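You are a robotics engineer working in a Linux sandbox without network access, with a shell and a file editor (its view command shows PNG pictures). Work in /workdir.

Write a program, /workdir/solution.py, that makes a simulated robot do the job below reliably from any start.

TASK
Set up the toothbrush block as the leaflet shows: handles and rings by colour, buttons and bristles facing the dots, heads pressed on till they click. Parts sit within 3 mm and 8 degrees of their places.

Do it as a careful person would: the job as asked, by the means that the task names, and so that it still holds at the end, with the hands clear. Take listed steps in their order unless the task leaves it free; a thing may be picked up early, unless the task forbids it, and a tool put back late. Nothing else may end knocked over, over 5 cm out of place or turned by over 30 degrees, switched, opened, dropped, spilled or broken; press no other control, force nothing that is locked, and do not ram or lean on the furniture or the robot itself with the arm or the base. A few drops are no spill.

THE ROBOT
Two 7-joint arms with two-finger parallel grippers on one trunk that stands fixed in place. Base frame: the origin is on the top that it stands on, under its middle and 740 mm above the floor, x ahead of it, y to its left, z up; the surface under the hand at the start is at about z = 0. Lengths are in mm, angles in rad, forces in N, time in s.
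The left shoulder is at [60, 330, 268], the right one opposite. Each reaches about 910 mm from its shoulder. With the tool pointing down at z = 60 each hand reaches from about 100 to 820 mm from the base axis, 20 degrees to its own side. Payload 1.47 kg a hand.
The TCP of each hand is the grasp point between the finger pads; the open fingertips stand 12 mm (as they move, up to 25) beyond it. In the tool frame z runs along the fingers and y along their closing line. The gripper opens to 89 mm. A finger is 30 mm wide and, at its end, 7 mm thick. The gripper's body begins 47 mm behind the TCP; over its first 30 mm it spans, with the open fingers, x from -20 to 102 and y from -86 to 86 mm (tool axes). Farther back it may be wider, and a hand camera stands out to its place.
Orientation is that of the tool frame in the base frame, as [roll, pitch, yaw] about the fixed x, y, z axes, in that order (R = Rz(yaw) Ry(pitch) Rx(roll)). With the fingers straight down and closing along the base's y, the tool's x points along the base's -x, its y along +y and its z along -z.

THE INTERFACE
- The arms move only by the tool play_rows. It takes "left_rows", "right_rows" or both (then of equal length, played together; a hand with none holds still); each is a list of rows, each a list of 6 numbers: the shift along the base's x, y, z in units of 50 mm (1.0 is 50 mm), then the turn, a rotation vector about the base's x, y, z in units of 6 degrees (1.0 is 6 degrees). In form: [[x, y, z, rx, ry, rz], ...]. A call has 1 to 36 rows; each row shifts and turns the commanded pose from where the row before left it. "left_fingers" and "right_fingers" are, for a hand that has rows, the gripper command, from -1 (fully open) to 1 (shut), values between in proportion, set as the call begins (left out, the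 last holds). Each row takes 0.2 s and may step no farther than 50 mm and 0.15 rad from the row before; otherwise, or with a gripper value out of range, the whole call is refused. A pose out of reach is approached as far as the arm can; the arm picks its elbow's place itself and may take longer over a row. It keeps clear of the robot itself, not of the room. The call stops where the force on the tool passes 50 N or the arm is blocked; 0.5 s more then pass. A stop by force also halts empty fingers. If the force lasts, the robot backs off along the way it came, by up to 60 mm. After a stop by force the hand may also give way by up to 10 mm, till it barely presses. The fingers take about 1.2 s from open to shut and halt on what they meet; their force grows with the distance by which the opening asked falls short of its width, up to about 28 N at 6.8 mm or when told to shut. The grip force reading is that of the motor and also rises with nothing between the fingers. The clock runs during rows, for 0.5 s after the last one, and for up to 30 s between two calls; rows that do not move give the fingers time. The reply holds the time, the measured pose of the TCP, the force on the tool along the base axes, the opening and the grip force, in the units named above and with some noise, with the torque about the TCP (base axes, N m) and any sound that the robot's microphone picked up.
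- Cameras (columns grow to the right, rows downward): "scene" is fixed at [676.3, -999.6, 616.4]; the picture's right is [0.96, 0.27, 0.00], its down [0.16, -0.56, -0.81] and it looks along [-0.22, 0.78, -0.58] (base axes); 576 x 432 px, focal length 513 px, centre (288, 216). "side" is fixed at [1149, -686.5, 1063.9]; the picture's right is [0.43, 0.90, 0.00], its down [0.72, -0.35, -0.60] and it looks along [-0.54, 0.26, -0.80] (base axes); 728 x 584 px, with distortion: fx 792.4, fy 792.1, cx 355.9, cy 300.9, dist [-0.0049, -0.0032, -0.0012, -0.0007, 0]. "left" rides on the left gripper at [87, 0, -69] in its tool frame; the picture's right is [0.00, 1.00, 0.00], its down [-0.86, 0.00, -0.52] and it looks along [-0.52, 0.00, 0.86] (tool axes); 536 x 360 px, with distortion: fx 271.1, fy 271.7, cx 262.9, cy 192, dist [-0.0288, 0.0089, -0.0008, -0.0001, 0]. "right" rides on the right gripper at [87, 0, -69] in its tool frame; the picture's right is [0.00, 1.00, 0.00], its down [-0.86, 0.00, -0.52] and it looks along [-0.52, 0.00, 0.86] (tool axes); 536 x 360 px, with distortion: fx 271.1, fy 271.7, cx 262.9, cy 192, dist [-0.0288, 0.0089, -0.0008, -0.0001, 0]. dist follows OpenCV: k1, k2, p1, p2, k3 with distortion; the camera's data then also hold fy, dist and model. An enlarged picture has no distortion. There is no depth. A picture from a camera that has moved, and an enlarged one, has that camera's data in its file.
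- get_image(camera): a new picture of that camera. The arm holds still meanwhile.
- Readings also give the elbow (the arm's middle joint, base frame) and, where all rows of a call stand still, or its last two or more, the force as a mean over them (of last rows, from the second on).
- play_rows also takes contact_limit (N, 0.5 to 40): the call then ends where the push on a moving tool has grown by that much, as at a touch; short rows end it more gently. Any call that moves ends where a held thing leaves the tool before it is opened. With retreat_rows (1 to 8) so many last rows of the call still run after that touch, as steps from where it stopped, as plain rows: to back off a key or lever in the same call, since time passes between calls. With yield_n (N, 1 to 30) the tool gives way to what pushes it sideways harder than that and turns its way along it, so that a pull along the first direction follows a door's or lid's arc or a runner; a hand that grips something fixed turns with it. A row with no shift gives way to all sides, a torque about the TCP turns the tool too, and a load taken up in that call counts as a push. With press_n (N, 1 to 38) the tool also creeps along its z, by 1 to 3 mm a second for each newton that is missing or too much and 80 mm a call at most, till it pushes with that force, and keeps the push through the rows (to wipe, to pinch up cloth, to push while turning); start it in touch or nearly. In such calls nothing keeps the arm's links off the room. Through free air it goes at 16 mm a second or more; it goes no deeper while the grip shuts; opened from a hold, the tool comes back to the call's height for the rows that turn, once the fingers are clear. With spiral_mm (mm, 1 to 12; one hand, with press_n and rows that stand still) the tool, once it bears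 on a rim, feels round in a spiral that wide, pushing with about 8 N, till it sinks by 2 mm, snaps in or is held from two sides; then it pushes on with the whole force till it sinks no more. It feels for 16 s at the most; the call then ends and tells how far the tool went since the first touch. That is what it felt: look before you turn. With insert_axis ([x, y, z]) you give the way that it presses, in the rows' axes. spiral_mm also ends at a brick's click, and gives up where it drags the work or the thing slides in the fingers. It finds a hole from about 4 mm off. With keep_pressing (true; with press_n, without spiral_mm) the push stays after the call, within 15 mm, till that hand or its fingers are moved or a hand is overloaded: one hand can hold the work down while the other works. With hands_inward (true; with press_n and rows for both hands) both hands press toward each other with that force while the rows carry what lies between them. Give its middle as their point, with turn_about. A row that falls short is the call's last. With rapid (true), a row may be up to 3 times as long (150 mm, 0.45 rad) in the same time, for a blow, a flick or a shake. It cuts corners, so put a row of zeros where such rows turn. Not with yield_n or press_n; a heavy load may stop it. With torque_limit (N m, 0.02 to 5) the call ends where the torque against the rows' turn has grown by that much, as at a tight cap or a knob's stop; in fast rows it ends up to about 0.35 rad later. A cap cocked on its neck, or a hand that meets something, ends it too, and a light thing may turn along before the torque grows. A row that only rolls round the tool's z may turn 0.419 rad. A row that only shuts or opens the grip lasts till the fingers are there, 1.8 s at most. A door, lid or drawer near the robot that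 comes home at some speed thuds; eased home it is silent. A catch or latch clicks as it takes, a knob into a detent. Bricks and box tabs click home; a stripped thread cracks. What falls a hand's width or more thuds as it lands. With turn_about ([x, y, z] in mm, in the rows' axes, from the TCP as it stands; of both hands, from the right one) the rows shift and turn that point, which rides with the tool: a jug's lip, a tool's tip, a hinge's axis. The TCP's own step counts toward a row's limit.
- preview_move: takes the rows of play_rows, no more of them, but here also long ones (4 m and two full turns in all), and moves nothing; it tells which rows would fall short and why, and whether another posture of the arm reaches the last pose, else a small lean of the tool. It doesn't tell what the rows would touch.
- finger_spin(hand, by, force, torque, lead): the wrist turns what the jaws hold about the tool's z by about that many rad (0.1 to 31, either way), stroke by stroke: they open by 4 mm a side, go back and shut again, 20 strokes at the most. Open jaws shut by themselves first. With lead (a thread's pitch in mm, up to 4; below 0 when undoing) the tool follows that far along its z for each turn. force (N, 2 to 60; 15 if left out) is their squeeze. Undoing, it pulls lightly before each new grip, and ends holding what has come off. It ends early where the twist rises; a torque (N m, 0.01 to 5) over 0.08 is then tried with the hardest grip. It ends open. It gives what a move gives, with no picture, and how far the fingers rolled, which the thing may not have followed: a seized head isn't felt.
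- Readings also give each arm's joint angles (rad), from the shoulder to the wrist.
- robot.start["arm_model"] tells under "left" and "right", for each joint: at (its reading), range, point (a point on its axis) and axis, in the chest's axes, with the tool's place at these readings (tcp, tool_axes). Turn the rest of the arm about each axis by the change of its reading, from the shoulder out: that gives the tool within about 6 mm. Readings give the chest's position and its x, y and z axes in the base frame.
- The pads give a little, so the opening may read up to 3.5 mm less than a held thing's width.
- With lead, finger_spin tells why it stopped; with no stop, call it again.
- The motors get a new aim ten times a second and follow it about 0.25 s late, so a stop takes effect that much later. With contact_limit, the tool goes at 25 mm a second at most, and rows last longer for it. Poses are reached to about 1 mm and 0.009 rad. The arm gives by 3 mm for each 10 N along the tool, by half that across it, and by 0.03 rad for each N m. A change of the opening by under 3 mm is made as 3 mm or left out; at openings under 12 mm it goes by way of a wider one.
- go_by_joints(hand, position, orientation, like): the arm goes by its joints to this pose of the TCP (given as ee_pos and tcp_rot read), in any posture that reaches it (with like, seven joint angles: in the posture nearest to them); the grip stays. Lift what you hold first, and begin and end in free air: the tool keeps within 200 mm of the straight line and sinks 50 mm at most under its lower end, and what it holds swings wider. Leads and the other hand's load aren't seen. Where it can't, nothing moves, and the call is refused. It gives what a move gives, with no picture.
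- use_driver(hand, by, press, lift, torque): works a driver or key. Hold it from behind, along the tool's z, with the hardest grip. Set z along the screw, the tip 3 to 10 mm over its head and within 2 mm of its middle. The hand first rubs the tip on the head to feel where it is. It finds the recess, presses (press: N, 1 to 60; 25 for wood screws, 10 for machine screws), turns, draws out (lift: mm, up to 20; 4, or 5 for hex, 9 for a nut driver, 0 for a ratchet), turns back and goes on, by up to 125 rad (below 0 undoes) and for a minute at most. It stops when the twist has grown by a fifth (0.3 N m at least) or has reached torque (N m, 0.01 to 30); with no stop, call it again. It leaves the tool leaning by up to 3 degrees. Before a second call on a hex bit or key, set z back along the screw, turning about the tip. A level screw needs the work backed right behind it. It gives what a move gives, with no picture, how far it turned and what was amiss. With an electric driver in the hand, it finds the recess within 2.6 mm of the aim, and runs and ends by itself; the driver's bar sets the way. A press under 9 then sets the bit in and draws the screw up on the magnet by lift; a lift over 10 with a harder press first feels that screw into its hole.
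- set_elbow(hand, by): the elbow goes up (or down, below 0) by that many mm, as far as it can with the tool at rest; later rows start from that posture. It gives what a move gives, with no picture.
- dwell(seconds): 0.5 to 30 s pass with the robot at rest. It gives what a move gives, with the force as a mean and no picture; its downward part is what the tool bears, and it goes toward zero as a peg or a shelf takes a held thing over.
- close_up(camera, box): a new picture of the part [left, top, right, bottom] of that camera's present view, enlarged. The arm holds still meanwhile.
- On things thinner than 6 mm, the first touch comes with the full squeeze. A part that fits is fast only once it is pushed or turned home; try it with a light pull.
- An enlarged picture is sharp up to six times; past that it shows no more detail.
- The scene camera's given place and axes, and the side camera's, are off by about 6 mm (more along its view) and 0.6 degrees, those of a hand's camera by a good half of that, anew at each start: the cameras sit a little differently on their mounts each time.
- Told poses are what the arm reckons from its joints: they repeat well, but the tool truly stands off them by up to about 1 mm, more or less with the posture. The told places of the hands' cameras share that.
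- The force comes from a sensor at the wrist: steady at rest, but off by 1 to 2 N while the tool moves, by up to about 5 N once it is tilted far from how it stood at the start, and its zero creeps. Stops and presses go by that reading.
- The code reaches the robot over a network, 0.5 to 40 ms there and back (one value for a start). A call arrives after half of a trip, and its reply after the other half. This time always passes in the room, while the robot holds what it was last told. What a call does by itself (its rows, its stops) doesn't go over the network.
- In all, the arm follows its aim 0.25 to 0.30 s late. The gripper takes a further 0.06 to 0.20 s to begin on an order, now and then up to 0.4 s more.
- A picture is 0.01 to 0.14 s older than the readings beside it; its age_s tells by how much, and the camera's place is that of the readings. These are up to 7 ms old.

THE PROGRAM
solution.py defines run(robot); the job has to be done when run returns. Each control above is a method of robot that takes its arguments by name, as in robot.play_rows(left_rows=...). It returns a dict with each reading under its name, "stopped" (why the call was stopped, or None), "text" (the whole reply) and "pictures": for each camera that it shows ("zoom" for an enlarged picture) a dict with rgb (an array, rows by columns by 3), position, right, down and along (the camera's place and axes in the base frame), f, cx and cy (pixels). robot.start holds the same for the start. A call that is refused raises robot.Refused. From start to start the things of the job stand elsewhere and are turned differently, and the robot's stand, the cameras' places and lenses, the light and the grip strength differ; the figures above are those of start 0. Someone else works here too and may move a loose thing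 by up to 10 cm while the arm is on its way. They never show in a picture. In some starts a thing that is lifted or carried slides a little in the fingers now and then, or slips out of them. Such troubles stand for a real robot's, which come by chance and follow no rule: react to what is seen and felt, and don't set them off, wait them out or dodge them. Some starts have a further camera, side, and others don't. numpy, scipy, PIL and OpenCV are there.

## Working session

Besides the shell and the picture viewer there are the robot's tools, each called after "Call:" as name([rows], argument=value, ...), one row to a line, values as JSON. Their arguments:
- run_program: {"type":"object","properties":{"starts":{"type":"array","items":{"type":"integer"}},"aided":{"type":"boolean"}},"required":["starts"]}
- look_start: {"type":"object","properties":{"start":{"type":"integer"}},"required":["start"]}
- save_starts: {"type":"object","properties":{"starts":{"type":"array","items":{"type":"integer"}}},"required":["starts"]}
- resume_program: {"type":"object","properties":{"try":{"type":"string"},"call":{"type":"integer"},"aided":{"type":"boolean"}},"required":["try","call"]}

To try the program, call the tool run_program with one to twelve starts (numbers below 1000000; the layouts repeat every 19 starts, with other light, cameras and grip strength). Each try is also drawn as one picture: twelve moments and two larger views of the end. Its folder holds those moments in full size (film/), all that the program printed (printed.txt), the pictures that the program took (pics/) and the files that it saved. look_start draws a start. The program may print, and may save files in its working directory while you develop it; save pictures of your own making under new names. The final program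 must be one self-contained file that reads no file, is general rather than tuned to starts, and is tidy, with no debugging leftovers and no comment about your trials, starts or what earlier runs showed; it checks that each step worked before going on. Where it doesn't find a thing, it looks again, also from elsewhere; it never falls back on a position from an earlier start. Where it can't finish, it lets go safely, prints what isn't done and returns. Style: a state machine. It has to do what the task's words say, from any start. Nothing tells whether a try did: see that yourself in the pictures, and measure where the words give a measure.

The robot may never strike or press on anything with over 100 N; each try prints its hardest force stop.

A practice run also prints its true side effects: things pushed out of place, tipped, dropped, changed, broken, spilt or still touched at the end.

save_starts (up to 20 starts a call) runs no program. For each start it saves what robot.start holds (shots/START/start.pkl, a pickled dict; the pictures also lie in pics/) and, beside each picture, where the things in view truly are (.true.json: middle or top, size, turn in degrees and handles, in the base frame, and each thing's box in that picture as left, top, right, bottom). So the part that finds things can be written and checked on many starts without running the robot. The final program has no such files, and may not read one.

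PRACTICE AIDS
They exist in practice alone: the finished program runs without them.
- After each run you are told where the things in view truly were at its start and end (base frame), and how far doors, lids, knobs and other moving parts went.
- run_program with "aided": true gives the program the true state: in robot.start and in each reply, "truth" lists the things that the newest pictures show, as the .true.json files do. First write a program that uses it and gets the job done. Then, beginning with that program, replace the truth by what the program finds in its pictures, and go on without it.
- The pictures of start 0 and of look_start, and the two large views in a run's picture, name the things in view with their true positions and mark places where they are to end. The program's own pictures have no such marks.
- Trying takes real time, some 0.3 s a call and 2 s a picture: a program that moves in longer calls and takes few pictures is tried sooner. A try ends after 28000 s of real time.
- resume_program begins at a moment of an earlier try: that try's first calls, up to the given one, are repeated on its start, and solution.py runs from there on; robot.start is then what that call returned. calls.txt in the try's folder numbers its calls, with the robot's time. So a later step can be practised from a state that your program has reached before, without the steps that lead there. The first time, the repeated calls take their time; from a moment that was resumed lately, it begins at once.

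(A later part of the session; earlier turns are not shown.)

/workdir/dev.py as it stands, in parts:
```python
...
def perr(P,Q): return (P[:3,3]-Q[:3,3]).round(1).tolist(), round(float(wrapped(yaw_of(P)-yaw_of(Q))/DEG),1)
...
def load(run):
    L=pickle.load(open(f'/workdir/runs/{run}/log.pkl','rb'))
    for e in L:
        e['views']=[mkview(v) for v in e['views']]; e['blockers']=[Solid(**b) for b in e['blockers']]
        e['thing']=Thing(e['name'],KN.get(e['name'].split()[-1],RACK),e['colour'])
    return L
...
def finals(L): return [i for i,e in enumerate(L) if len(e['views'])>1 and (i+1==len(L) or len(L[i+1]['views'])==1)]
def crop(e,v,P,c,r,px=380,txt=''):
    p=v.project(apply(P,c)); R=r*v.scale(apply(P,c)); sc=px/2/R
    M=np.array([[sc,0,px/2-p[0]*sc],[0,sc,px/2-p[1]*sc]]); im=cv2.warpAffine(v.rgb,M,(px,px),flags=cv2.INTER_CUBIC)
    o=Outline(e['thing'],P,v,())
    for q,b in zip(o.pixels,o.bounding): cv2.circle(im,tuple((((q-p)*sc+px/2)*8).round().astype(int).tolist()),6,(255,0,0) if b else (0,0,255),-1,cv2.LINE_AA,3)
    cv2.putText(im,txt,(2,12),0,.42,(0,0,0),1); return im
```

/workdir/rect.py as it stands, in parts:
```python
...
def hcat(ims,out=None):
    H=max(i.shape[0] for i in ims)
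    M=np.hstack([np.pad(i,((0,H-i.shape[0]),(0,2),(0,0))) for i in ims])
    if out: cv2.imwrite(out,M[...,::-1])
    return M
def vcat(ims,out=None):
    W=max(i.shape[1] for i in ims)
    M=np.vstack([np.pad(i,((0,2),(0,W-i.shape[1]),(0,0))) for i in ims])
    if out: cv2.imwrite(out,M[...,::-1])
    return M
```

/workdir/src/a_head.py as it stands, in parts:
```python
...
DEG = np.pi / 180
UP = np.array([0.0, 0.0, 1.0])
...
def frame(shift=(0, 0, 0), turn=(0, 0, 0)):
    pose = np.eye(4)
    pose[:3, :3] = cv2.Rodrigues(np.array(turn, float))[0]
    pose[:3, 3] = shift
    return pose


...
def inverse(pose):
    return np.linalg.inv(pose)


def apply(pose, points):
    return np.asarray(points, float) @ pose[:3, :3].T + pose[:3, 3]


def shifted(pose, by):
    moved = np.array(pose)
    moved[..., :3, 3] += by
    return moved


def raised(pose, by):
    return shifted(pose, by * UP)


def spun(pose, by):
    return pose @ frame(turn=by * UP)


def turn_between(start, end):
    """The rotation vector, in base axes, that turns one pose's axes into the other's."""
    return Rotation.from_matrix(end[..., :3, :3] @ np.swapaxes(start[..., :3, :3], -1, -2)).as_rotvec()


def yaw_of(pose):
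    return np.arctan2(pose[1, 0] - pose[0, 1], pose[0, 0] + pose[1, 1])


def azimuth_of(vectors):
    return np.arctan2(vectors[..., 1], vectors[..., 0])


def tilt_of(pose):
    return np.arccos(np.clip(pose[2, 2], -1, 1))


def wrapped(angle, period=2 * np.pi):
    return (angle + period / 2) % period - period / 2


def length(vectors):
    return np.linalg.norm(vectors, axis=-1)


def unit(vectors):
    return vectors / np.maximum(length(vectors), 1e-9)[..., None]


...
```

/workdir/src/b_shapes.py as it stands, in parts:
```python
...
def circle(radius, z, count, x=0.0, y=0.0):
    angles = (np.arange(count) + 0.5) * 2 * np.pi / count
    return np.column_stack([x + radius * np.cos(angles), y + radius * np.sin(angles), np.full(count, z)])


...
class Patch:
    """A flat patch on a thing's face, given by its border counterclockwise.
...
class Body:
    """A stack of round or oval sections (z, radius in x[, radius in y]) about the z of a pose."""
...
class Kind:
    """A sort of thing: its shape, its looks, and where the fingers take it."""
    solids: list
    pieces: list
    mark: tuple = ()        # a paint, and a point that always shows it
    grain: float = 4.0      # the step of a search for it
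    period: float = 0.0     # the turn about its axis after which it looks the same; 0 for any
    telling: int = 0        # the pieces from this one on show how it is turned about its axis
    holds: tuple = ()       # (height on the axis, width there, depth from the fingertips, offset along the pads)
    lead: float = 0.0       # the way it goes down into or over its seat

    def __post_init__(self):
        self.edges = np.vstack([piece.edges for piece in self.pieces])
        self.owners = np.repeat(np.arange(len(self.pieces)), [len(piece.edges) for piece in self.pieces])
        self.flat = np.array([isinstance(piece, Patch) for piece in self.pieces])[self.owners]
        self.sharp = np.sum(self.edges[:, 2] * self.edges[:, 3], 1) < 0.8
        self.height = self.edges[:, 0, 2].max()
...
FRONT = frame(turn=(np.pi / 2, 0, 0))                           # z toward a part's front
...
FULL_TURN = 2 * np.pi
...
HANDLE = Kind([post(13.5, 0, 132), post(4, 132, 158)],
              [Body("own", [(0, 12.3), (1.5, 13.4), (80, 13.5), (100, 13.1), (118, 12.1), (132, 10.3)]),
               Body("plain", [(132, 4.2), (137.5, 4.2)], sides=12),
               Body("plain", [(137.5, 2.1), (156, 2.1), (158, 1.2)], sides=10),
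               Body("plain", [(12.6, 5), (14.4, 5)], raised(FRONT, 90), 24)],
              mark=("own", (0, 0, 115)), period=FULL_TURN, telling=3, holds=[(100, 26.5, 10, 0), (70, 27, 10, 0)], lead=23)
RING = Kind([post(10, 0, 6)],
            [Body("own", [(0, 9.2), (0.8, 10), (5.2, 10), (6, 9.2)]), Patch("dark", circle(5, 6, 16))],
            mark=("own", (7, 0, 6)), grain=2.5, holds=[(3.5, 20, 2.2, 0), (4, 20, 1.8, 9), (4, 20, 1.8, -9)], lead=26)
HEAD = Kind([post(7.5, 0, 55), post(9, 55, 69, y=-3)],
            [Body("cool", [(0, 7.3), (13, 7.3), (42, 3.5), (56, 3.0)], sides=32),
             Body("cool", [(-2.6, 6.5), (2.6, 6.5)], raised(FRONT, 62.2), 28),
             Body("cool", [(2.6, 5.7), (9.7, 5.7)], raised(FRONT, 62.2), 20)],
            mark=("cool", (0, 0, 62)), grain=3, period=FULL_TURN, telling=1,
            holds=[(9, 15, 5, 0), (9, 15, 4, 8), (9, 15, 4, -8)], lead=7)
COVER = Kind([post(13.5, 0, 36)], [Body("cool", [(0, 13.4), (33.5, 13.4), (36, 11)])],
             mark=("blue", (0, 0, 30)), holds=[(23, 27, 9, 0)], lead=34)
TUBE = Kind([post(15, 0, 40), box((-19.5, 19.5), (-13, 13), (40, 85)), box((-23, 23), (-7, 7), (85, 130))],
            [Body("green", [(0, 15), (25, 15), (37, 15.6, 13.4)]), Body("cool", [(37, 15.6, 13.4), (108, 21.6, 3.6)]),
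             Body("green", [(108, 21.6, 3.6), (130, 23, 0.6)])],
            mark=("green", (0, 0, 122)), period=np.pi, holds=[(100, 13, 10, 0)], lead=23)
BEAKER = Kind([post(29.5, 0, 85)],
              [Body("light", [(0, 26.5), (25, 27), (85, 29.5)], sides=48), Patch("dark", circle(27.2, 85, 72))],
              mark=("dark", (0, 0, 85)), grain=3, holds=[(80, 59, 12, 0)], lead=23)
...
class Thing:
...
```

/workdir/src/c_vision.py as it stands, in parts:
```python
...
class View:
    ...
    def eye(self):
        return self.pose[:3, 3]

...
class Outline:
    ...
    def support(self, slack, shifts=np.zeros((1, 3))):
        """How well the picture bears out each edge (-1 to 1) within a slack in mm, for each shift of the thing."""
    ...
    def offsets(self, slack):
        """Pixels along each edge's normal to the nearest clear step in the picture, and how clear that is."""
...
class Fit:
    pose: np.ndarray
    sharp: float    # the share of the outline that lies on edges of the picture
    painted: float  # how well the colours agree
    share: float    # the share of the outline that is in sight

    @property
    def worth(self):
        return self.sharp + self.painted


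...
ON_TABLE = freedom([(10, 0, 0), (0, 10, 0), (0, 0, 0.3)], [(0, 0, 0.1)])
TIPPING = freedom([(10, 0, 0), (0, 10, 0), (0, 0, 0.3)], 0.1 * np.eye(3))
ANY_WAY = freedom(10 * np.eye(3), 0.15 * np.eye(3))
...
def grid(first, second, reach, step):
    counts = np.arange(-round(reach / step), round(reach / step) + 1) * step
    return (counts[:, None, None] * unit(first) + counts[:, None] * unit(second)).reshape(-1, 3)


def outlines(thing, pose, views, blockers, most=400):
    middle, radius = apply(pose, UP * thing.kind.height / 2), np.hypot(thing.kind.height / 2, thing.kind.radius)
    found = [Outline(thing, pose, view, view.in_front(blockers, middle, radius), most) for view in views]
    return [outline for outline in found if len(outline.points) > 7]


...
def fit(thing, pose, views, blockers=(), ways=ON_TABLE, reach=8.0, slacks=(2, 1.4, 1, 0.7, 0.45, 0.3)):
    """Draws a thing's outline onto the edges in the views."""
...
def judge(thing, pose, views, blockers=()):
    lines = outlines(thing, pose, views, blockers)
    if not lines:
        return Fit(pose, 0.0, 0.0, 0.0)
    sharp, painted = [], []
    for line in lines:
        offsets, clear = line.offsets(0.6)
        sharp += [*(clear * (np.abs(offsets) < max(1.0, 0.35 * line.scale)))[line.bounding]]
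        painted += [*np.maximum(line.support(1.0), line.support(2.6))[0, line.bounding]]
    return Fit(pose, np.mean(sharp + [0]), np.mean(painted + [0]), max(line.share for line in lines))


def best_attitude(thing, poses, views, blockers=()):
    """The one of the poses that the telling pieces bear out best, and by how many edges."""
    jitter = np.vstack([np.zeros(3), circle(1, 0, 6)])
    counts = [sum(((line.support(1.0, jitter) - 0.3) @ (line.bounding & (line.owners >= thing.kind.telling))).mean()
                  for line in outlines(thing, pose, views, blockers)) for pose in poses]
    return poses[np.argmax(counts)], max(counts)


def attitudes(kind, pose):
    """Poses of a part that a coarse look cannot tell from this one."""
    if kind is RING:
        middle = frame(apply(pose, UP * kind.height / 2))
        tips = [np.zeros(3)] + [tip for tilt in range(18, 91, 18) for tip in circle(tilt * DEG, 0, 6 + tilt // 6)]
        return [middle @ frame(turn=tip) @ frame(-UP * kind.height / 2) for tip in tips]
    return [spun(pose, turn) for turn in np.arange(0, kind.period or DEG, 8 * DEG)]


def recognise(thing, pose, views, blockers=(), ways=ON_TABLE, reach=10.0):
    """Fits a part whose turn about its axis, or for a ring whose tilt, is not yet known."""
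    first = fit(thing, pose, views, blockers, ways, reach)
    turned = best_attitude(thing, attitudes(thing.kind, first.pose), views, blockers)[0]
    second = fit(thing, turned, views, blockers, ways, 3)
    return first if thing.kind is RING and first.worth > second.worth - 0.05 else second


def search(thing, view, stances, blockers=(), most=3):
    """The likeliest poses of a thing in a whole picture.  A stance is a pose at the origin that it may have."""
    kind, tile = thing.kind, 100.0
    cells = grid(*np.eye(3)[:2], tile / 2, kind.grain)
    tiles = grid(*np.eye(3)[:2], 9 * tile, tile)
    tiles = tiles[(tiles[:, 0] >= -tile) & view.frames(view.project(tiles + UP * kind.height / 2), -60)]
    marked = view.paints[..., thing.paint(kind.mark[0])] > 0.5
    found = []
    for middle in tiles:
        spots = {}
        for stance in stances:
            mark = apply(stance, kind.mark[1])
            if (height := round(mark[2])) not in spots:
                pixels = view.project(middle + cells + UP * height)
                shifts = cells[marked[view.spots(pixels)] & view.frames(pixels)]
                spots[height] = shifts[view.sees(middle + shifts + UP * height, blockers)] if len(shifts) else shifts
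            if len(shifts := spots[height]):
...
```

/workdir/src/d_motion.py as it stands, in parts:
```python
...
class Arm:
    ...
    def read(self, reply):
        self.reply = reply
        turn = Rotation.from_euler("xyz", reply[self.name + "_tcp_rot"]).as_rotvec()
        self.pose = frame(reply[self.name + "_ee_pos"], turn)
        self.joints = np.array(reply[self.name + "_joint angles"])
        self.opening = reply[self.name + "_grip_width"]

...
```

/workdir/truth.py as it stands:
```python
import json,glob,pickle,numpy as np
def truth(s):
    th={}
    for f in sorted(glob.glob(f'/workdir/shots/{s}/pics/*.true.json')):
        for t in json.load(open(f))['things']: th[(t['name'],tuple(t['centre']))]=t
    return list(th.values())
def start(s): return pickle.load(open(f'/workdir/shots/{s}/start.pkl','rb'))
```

View /workdir/pics/m.png

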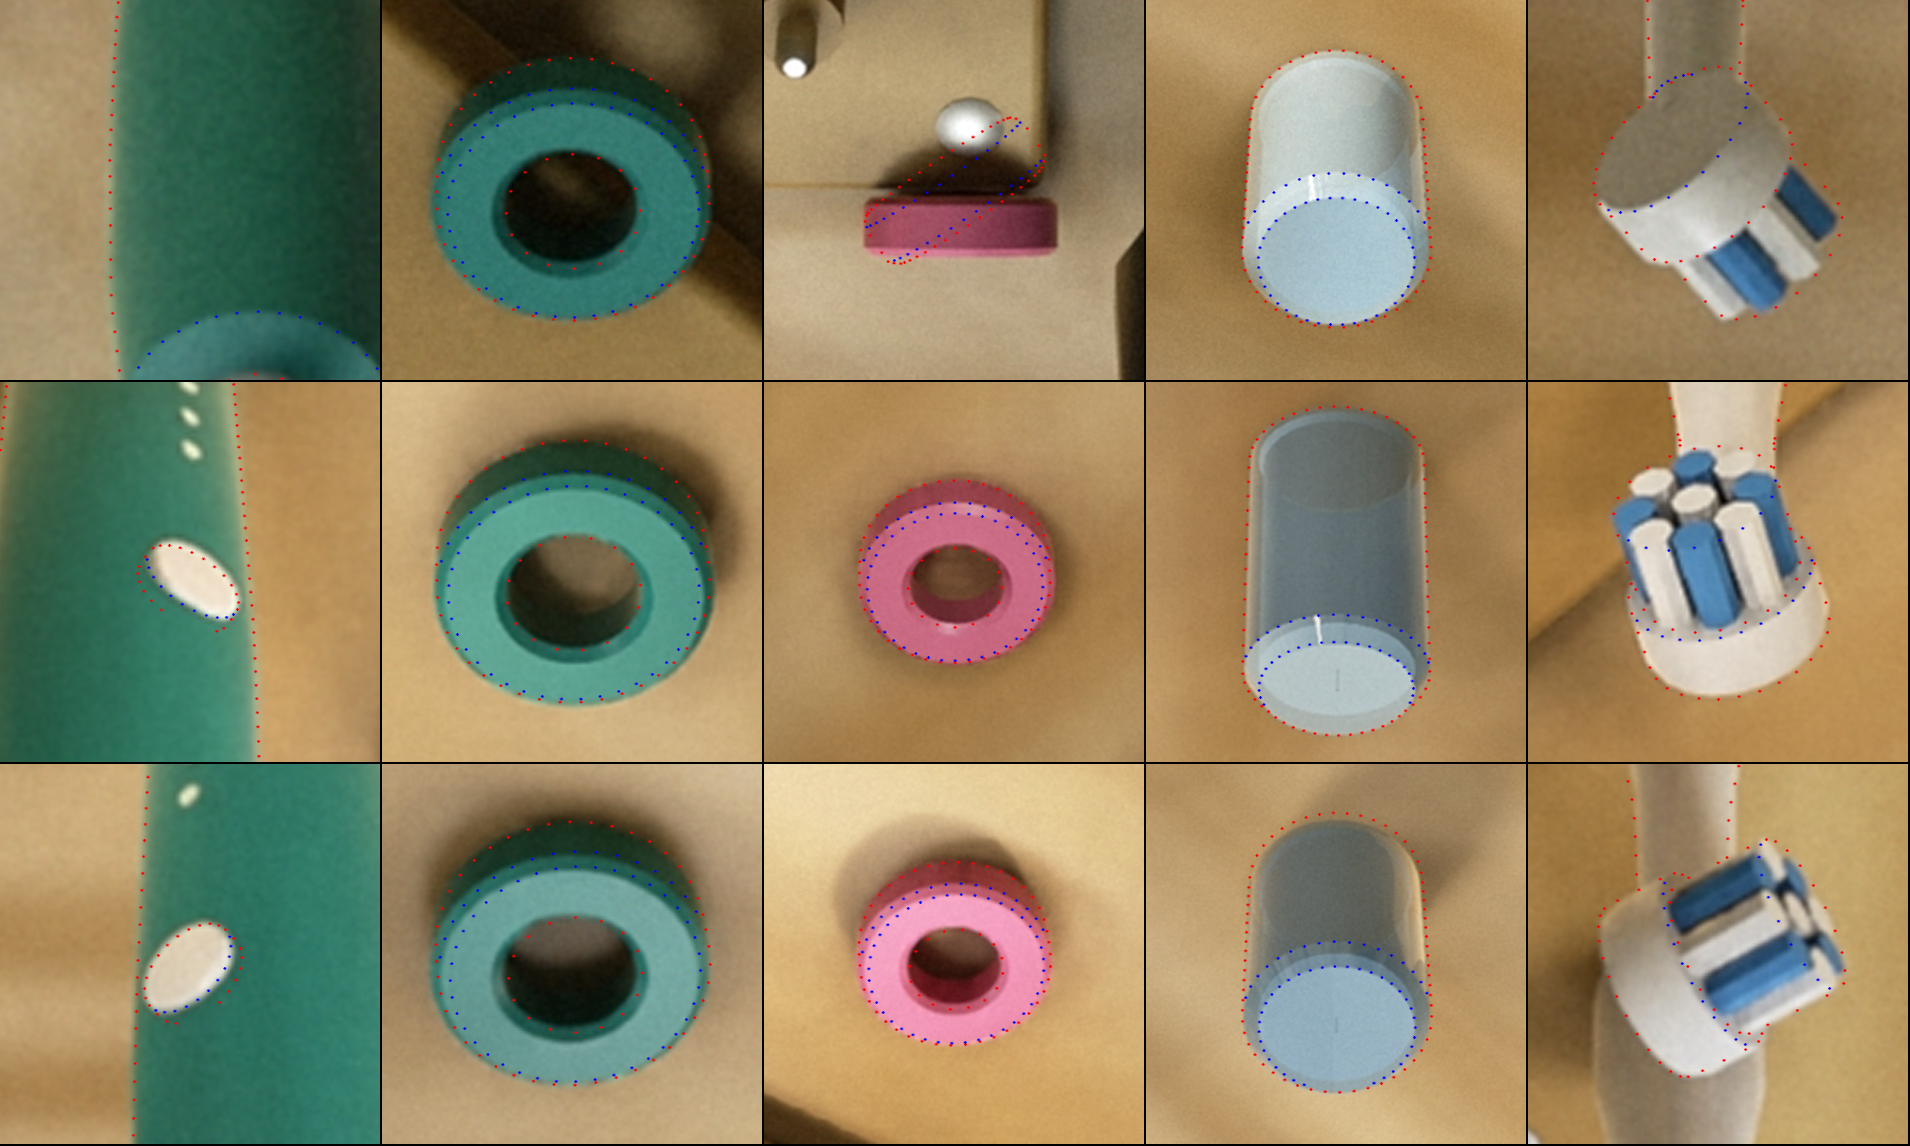

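```bash
cd /workdir; grep -A6 'measure teal handle' runs/011_start7/printed.txt; python3 - <<'E'
s=open('src/b_shapes.py').read()
s=s.replace('Patch("dark", circle(5, 6, 16))','Patch("dark", circle(4.9, 5.2, 16))')
open('src/b_shapes.py','w').write(s)
E
cat > t9.py <<'E'
from dev import *
print(start(0)['arm_model']['left']['range'])
E=[]
for r in sorted(glob.glob('runs/011_*')):
    L=load(r[5:]); E+=[L[i] for i in finals(L)]
import collections
for kn in('handle','tube','beaker','cover','head','ring'):
    D=collections.defaultdict(list)
    for e in E:
        if not e['name'].endswith(kn) or tilt_of(e['out'])>.2: continue
        for l in outlines(e['thing'],e['out'],e['views'],e['blockers'],2000):
            off,cl=l.offsets(0.8); P=apply(inverse(e['out']),l.points)
            for o,c,p,w,b in zip(off,cl,P,l.owners,l.bounding):
                pc=e['thing'].kind.pieces[w]
                z=apply(pc.to_own,p)[2] if isinstance(pc,Body) else p[2]
                at=isinstance(pc,Patch) or np.abs(pc.sections[:,2]-z).min()<.01
                if c>.5: D[int(w),'rim' if at else 'side',round(float(z),1) if at else int(z//12*12+6),int(b)].append(o/l.scale)
    print(kn,' '.join('%d%s%s%s:%.2f'%(k[0],k[1][0],k[2],'' if k[3] else 'i',np.median(v)) for k,v in sorted(D.items()) if len(v)>20))
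E
python3 t9.py
```

```text
measure teal handle 170
  rec 23 teal handle 1 p0.82 s0.74 sh1.00 [0.7, 0.8, 0.0] y-3.5 t0.4
  rec 24 teal handle 2 p0.75 s0.70 sh1.00 [0.8, 0.7, 0.7] y-3.3 t0.1
FINAL teal handle [0.8, 0.7, 0.7] y-3.3 t0.1
measure pink handle 177
  rec 25 pink handle 1 p0.86 s0.82 sh1.00 [0.7, 0.5, 0.0] y26.9 t0.1
  rec 26 pink handle 2 p0.80 s0.81 sh1.00 [0.9, 0.5, 0.4] y-29.7 t0.1
[[-3.05433, 3.05433], [-2.02458, 2.05949], [-3.05433, 3.05433], [-0.05236, 3.15905], [-3.05433, 3.05433], [-1.65806, 3.10669], [-3.05433, 3.05433]]
handle 0r1.5:-0.07 0r100.0:-0.02 0r118.0:0.15 0r132.0i:0.16 0r132.0:0.08 0s6:0.14 0s18:0.17 0s30:0.15 0s42:0.08 0s54:0.01 0s66:-0.15 0s78:-0.08 0s90:0.00 0s102:-0.07 0s114:0.04 0s126:-0.03 1r132.0:0.31 1r137.5i:0.51 1r137.5:0.20 1s138:0.40 2r137.5:-0.22 2r156.0:0.19 2r158.0i:0.04 2r158.0:0.03 2s138:0.06 2s150:0.08 2s162:0.15 3r12.6i:0.10 3r12.6:-0.87 3r14.4i:-0.05 3r14.4:0.03 3s18:-0.22
tube 0r0.0:-0.25 0r37.0i:0.51 0s6:-0.29 0s18:-0.08 0s30:0.03 1r37.0:0.50 1r108.0i:-0.04 1s42:-0.02 1s54:-0.23 1s66:-0.18 1s78:-0.12 1s90:-0.14 1s102i:0.37 1s102:-0.07 2r108.0:-0.05 2r130.0i:0.12 2r130.0:-0.17 2s114i:0.33 2s114:-0.05 2s126i:-0.16 2s126:0.02
beaker 0r0.0:-0.03 0r85.0i:0.14 0r85.0:0.08 0s6:0.56 0s18:0.36 0s30:0.12 0s42:0.02 0s54:0.04 0s66:0.05 0s78:0.03 1r85.0:-0.19
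cover 0r0.0:-0.13 0r33.5i:0.04 0r33.5:-0.40 0r36.0i:0.04 0r36.0:0.02 0s6:-0.13 0s18:-0.14 0s30:-0.24
head 0r0.0:-0.01 0r13.0:0.09 0r42.0:-0.01 0r56.0i:0.11 0s6:0.13 0s18:-0.20 0s30:-0.21 0s42:0.03 0s54:0.02 1r-2.6i:0.06 1r-2.6:-0.15 1r2.6i:0.12 1r2.6:0.07 1s-6:0.12 1s6:0.15 2r2.6:-0.02 2r9.7i:0.01 2r9.7:-0.34 2s6:-0.11
ring 0r0.8:0.05 0r5.2i:0.04 0r5.2:0.06 0r6.0i:0.23 0s6:-0.03
```

```bash
cd /workdir; python3 - <<'E'
s=open('src/b_shapes.py').read()
s=s.replace('[(0, 12.3), (1.5, 13.4), (80, 13.5), (100, 13.1), (118, 12.1), (132, 10.3)]','[(0, 12.2), (1.6, 13.5), (50, 13.55), (80, 13.4), (100, 13.1), (118, 12.2), (132, 10.4)]')
s=s.replace('[(132, 4.2), (137.5, 4.2)]','[(132, 4.55), (137.5, 4.55)]').replace('[(137.5, 2.1), (156, 2.1), (158, 1.2)]','[(137.5, 2.2), (156, 2.2), (158, 1.2)]')
s=s.replace('Body("plain", [(12.6, 5), (14.4, 5)], raised(FRONT, 90), 24)','Body("plain", [(13.7, 4.9), (14.4, 4.9)], raised(FRONT, 90), 24)')
s=s.replace('[(0, 9.2), (0.8, 10), (5.2, 10), (6, 9.2)]','[(0, 9.3), (0.7, 10), (5.3, 10), (6, 9.3)]')
s=s.replace('[(0, 13.4), (33.5, 13.4), (36, 11)]','[(0, 13.25), (33.5, 13.25), (36, 11)]')
s=s.replace('[(0, 15), (25, 15), (37, 15.6, 13.4)]), Body("cool", [(37, 15.6, 13.4), (108, 21.6, 3.6)]','[(0, 14.8), (25, 15), (36, 15.5, 13.4)]), Body("cool", [(36, 15.5, 13.4), (108, 21.5, 3.6)]').replace('[(108, 21.6, 3.6)','[(108, 21.5, 3.6)')
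s=s.replace('[(0, 26.5), (25, 27), (85, 29.5)]','[(0, 26.5), (85, 29.6)]').replace('circle(27.2, 85, 72)','circle(27.1, 85, 72)')
s=s.replace('(13, 7.3), (42, 3.5)','(12, 7.4), (41, 3.5)')
open('src/b_shapes.py','w').write(s)
s=open('src/c_vision.py').read()
old=s[s.index('def best_attitude'):s.index('def search(')]
new='''def attitudes(kind, pose):
    """Poses of a part that a coarse look cannot tell from this one."""
    if kind is RING:
        middle = frame(apply(pose, UP * kind.height / 2))
        tips = [np.zeros(3)] + [tip for tilt in range(18, 91, 18) for tip in circle(tilt * DEG, 0, 6 + tilt // 6)]
        return [middle @ frame(turn=tip) @ frame(-UP * kind.height / 2) for tip in tips]
    return [spun(pose, turn) for turn in np.arange(0, kind.period or DEG, 8 * DEG)]


def best_attitude(thing, pose, views, blockers, shifts):
    """The attitude, and the one of the shifts, that the pictures bear out best."""
    poses = attitudes(thing.kind, pose)
    counts = np.zeros((len(poses), len(shifts)))
    for row, turned in zip(counts, poses):
        for line in outlines(thing, turned, views, blockers):
            row += (line.support(1.3, shifts) - 0.3) @ (line.bounding * np.where(line.owners < thing.kind.telling, 0.2, 1))
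    best, shift = np.unravel_index(counts.argmax(), counts.shape)
    return shifted(poses[best], shifts[shift])


def recognise(thing, pose, views, blockers=(), ways=ON_TABLE, reach=10.0):
    """Fits a part whose attitude is not yet known.  With several views, it may lie anywhere along the first one."""
    if len(views) == 1:
        first, shifts = fit(thing, pose, views, blockers, ways, reach), grid(*np.eye(3)[:2], 3, 1)
        pose = first.pose
    else:
        first = fit(thing, pose, views, blockers, ways, 0)
        shifts = np.arange(-reach, reach + 1)[:, None] * unit(apply(pose, UP * thing.kind.height / 2) - views[0].eye)
    second = fit(thing, best_attitude(thing, pose, views, blockers, shifts), views, blockers, ways, 0)
    return first if not thing.kind.period and first.worth > second.worth - 0.05 else second


'''
s=s.replace(old,new)
open('src/c_vision.py','w').write(s)
E
cat > t10.py <<'E'
from dev import *
import collections
D=collections.defaultdict(list)
for r in sorted(glob.glob('runs/011_*')):
    L=load(r[5:])
    for i in finals(L):
        e=L[i]; th=e['thing']; j=i
        while len(L[j]['views'])>1: j-=1
        f=recognise(th,L[j]['pose'],e['views'][:1],e['blockers'],TIPPING,18)
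        g=recognise(th,f.pose,e['views'],e['blockers'],ANY_WAY,20)
        P=g.pose; T=e['true']
        D[e['name'].split()[-1]].append('%.1f/%.1f z%.1f y%.1f t%.1f'%(f.worth,g.worth,P[2,3]-T[2,3],wrapped(yaw_of(P)-yaw_of(T),th.kind.period or 1e-9)/DEG,tilt_of(P)/DEG))
for k,v in D.items(): print(k,' | '.join(v).replace(' y0.0','').replace(' y-0.0',''))
E
time python3 t10.py
```

```text
handle 1.5/1.5 z0.2 y3.1 t0.3 | 1.5/1.6 z0.4 y-1.1 t0.0 | 1.7/1.6 z0.4 y2.6 t0.1 | 1.5/1.6 z0.6 y-2.9 t0.2 | 1.4/1.5 z0.0 y-1.1 t0.1 | 1.8/1.7 z0.2 y0.8 t0.1 | 1.5/1.5 z0.0 y1.9 t0.1 | 1.8/1.6 z-0.0 y2.6 t0.2 | 1.4/1.5 z-0.5 y-2.6 t0.3 | 1.8/1.7 z-0.3 y1.1 t0.1 | 1.6/1.5 z0.7 y-2.9 t0.1 | 1.6/1.6 z0.4 y-2.0 t0.1
ring 1.9/1.9 z-0.1 t3.2 | 1.8/1.8 z0.3 t1.5 | 1.6/1.7 z0.0 t1.5 | 1.8/1.8 z0.3 t2.2 | 1.9/2.0 z0.1 t2.0 | 1.6/1.8 z-0.2 t3.9 | 1.7/1.7 z1.4 t15.7 | 1.8/1.9 z0.6 t0.8 | 1.9/1.7 z-0.1 t2.2 | 1.8/1.8 z0.6 t3.6 | 1.6/1.8 z0.5 t4.1 | 1.6/1.9 z10.9 t55.3
tube 1.4/1.5 z1.0 y0.3 t0.3 | 1.6/1.5 z0.6 y-0.6 t0.1 | 1.4/1.5 z0.6 y-0.4 t0.1 | 1.5/1.3 z0.9 y-0.9 t0.5 | 1.4/1.2 z0.2 y-0.4 t0.4 | 1.6/1.4 z0.9 y0.1 t0.2
beaker 1.7/1.7 z1.3 t0.5 | 1.4/1.6 z0.4 t0.2 | 1.9/1.7 z-0.1 t0.0 | 1.3/1.5 z0.3 t0.2 | 1.9/1.7 z0.6 t0.4 | 1.8/1.8 z0.2 t0.1
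cover 1.9/1.8 z0.3 t0.4 | 1.9/1.9 z1.6 t1.6 | 1.9/1.8 z0.2 t0.1 | 1.9/1.8 z0.8 t0.3 | 1.8/1.8 z0.4 t0.3 | 1.9/1.7 z0.3 t0.2 | 1.9/1.8 z0.5 t0.8 | 1.6/1.6 z0.5 t0.6 | 1.8/1.7 z-0.2 t0.9 | 1.9/1.5 z0.4 t1.3 | 1.9/1.8 z-0.0 t0.3 | 1.9/1.8 z-0.4 t0.4
head 1.7/1.8 z0.6 y-1.4 t0.3 | 1.9/1.6 z0.7 y-0.7 t0.4 | 1.7/1.5 z0.2 y1.0 t0.4 | 1.1/1.2 z0.3 y174.1 t5.7 | 1.1/1.4 z0.0 y0.2 t0.4 | 1.5/1.5 z-0.1 y-0.2 t0.6 | 1.8/1.2 z3.7 y-0.2 t0.7 | 1.0/1.4 z0.0 y2.3 t0.2 | 1.4/1.5 z-0.4 y1.3 t0.6 | 1.8/1.6 z-0.4 y-2.1 t0.2 | 1.5/1.6 z-0.4 y1.7 t0.5 | 1.6/1.7 z0.1 y1.1 t0.4
real	0m37.411s
user	0m37.213s
sys	0m0.304s
```

```bash
cd /workdir; python3 - <<'E'
s=open('src/c_vision.py').read()
old=s[s.index('def recognise'):s.index('def search(')]
new='''def recognise(thing, pose, views, blockers=(), ways=ON_TABLE, reach=10.0):
    """Fits a part whose attitude is not yet known.  With several views, it may lie anywhere along the first one."""
    if len(views) == 1:
        pose, shifts = fit(thing, pose, views, blockers, ways[:2], reach).pose, grid(*np.eye(3)[:2], 3, 1)
    else:
        shifts = np.arange(-reach, reach + 1)[:, None] * unit(apply(pose, UP * thing.kind.height / 2) - views[0].eye)
    fits = [fit(thing, start, views, blockers, ways, 0) for start in likely_attitudes(thing, pose, views, blockers, shifts)]
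    return max(fits, key=lambda seen: seen.evidence)


'''
s=s.replace(old,new)
old=s[s.index('def best_attitude'):s.index('def recognise(')]
new='''def likely_attitudes(thing, pose, views, blockers, shifts):
    """Up to three unlike attitudes that the pictures bear out best, each with the best of the shifts."""
    poses = np.array(attitudes(thing.kind, pose))
    counts = np.zeros((len(poses), len(shifts)))
    for row, turned in zip(counts, poses):
        for line in outlines(thing, turned, views, blockers):
            row += (line.support(1.0, shifts) - 0.3) @ line.bounding
    chosen = []
    for index in np.argsort(-counts.max(1)):
        if all(length(turn_between(other, poses[index])) > 25 * DEG for other in chosen):
            chosen.append(shifted(poses[index], shifts[counts[index].argmax()]))
    return chosen[:3]


'''
s=s.replace(old,new).replace("or DEG, 8 * DEG","or DEG, 9 * DEG")
s=s.replace('''is in sight

''','''is in sight
    evidence: float  # the count of edges that speak for the pose, less those against it

''')
s=s.replace("Fit(pose, 0.0, 0.0, 0.0)","Fit(pose, 0.0, 0.0, 0.0, 0.0)")
s=s.replace("max(line.share for line in lines))","max(line.share for line in lines),\n               sum(sharp) + sum(painted) - 0.9 * len(sharp))")
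open('src/c_vision.py','w').write(s)
s=open('src/b_shapes.py').read()
s=s.replace('''    telling: int = 0        # the pieces from this one on show how it is turned about its axis
''','').replace(" telling=3,","").replace(" telling=1,","")
open('src/b_shapes.py','w').write(s)
E
time python3 t10.py
cat > t11.py <<'E'
from dev import *
E=[]
for r in sorted(glob.glob('runs/011_*')):
    L=load(r[5:]); E+=[L[i] for i in finals(L)[:2]]
for sec in([(13.7,4.9),(14.4,4.9)],[(13.3,4.9),(13.9,4.9)],[(12.8,5),(13.4,5)],[(14.4,4.9),(15,4.9)],[(13.2,5),(13.6,4.8),(14.2,3.3)]):
    K=Kind(HANDLE.solids,HANDLE.pieces[:3]+[Body('plain',sec,raised(FRONT,90),24)],period=FULL_TURN)
    o=[]
    for e in E:
        th=Thing('h',K,e['colour']); f=fit(th,e['out'],e['views'],e['blockers'],ANY_WAY,0)
        a=min((wrapped(azimuth_of(v.eye-f.pose[:3,3])-azimuth_of(-f.pose[:3,1]))/DEG for v in e['views']),key=abs)
        o.append((round(a),perr(f.pose,e['true'])[1]))
    print(sec,sorted(o))
E
python3 t11.py
```

```text
handle 1.5/1.5 z0.3 y3.5 t0.3 | 1.6/1.6 z0.4 y-1.5 t0.0 | 1.7/1.6 z0.4 y2.5 t0.1 | 1.7/1.6 z0.7 y67.8 t0.2 | 1.4/1.5 z0.0 y-1.1 t0.1 | 1.8/1.7 z0.2 y0.8 t0.1 | 1.6/1.5 z0.1 y1.9 t0.1 | 1.8/1.6 z-0.0 y2.8 t0.2 | 1.4/1.5 z-0.5 y-2.4 t0.3 | 1.8/1.7 z-0.3 y1.1 t0.2 | 1.6/1.5 z0.7 y-2.9 t0.1 | 1.7/1.6 z0.4 y-1.9 t0.1
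ring 1.7/1.9 z-0.0 t3.2 | 1.8/1.8 z0.3 t3.2 | 1.8/1.7 z0.0 t1.4 | 1.9/1.8 z0.3 t2.1 | 1.9/2.0 z0.1 t1.9 | 1.6/1.8 z-0.2 t2.9 | 1.7/1.7 z1.4 t16.5 | 1.8/1.9 z0.6 t3.9 | 1.9/1.7 z0.5 t32.9 | 1.8/1.7 z0.7 t5.3 | 1.7/1.9 z-0.2 t3.8 | 1.6/1.9 z10.9 t55.3
tube 1.4/1.5 z1.0 y0.3 t0.3 | 1.6/1.5 z0.6 y-0.6 t0.1 | 1.4/1.5 z0.6 y-0.6 t0.1 | 1.5/1.3 z0.9 y-0.9 t0.5 | 1.4/1.2 z0.1 y-1.1 t0.4 | 1.6/1.4 z0.9 y0.1 t0.1
beaker 1.7/1.7 z1.3 t0.5 | 1.4/1.5 z0.4 t0.1 | 1.9/1.7 z-0.1 t0.0 | 1.3/1.5 z0.3 t0.2 | 1.9/1.7 z0.6 t0.3 | 1.8/1.8 z0.2 t0.1
cover 1.9/1.8 z0.3 t0.4 | 1.9/1.9 z1.4 t1.6 | 1.9/1.8 z0.2 t0.1 | 1.9/1.8 z0.8 t0.3 | 1.8/1.8 z0.4 t0.3 | 1.9/1.7 z0.3 t0.2 | 1.9/1.8 z0.5 t0.8 | 1.6/1.6 z0.5 t0.6 | 1.8/1.7 z-0.2 t1.1 | 1.9/1.5 z0.4 t1.3 | 1.9/1.8 z-0.0 t0.3 | 1.9/1.8 z-0.4 t0.4
head 1.7/1.8 z0.6 y-1.0 t0.4 | 1.9/1.6 z0.7 y-0.7 t0.4 | 1.7/1.5 z0.2 y1.0 t0.4 | 1.2/1.5 z0.4 y-0.7 t0.3 | 1.1/1.4 z0.0 y0.2 t0.4 | 1.7/1.5 z-0.1 y0.1 t0.6 | 1.8/1.4 z-0.2 y-0.5 t0.3 | 1.1/1.4 z-0.0 y1.5 t0.3 | 1.4/1.5 z-0.4 y1.5 t0.6 | 1.8/1.6 z-0.4 y-2.4 t0.3 | 1.7/1.6 z-0.4 y1.6 t0.5 | 1.5/1.7 z0.1 y1.3 t0.4
[(13.7, 4.9), (14.4, 4.9)] [(-34, -2.9), (-34, -2.4), (-22, -1.8), (-13, -2.7), (-13, -1.2), (-13, -1.1), (9, 1.1), (11, 0.7), (20, 2.5), (27, 2.5), (30, 3.2), (31, 1.9)]
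[(13.3, 4.9), (13.9, 4.9)] [(-35, -1.8), (-34, -2.8), (-23, -1.0), (-14, -0.8), (-13, -1.2), (-12, -2.8), (9, 0.9), (11, 0.4), (21, 1.6), (27, 2.4), (31, 1.9), (32, 1.5)]
[(12.8, 5), (13.4, 5)] [(-36, -1.0), (-35, -1.5), (-25, 0.7), (-15, 0.5), (-12, -1.9), (-11, -4.5), (9, 1.0), (11, 0.3), (21, 1.5), (28, 1.0), (31, 1.6), (31, 1.9)]
[(14.4, 4.9), (15, 4.9)] [(-33, -3.5), (-32, -4.0), (-22, -2.5), (-13, -2.6), (-13, -1.7), (-13, -1.5), (8, 1.3), (10, 2.0), (21, 1.1), (26, 3.0), (30, 3.4), (31, 2.1)]
[(13.2, 5), (13.6, 4.8), (14.2, 3.3)] [(-35, -1.8), (-34, -2.4), (-24, -0.1), (-13, -1.2), (-13, -1.2), (-12, -3.0), (9, 0.9), (11, 0.2), (21, 1.2), (27, 2.1), (31, 2.3), (32, 1.4)]
real	0m34.177s
user	0m34.071s
sys	0m0.272s
```

```bash
cd /workdir; cat > t11.py <<'E'
from dev import *
E=[]
for r in sorted(glob.glob('runs/011_*')):
    L=load(r[5:]); E+=[L[i] for i in finals(L)[:2]]
from scipy.optimize import minimize
def mk(x): return Kind(HANDLE.solids,HANDLE.pieces[:3]+[Body('plain',[(x[0],x[1]),(x[0]+abs(x[2])+.05,x[3])],raised(FRONT,x[4]),24)],period=FULL_TURN)
for e in E: e['P']=spun(e['out'],wrapped(yaw_of(e['true'])-yaw_of(e['out']))); e['v']=[v for v in e['views'] if unit(v.eye-e['P'][:3,3])@-e['P'][:3,1]>0.1]
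def cost(x):
    K=mk(x); r=[]
    for e in E:
        for l in outlines(Thing('h',K,e['colour']),e['P'],e['v'],[]):
            o,c=l.offsets(1.5); r+=list(np.minimum(np.abs(o/l.scale),1)[(l.owners==3)&l.bounding])
    return np.mean(r)
x0=np.array([13.5,4.9,.7,4.5,90]); print(cost(x0))
b=minimize(cost,x0,method='Nelder-Mead',options=dict(maxfev=200,initial_simplex=np.vstack([x0,x0-np.eye(5)*.6]))); print(b.x,b.fun)
K=mk(b.x); o=[]; ims=[]
for e in E:
    th=Thing('h',K,e['colour']); f=fit(th,e['out'],e['views'],e['blockers'],ANY_WAY,0)
    a=min((wrapped(azimuth_of(v.eye-f.pose[:3,3])-azimuth_of(-f.pose[:3,1]))/DEG for v in e['views']),key=abs)
    o.append((round(a),perr(f.pose,e['true'])[1])); e['thing']=th; ims.append(crop(e,e['v'][-1],e['P'],(0,-14,86),14,300))
print(sorted(o)); 
for r,k in(('011_start2',2),('011_start23',2),('011_start12',8)):
    L=load(r); e=L[finals(L)[k]]; ims+=[crop(e,v,e['out'],(0,0,3 if k==2 else 35),18 if k==2 else 32,300) for v in e['views']]
vcat([hcat(ims[i:i+6]) for i in(0,6,12)],'pics/m.png')
E
python3 t11.py
```

```text
0.556888672450927
[13.14953583  4.93006224  0.92038452  4.56216106 88.03551486] 0.16479640201767676
[(-36, -0.8), (-36, -0.3), (-24, 0.2), (-15, 0.2), (-14, -0.9), (-14, -0.3), (9, 0.3), (12, -0.3), (23, -0.1), (29, 0.6), (32, 0.8), (33, -0.1)]
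```

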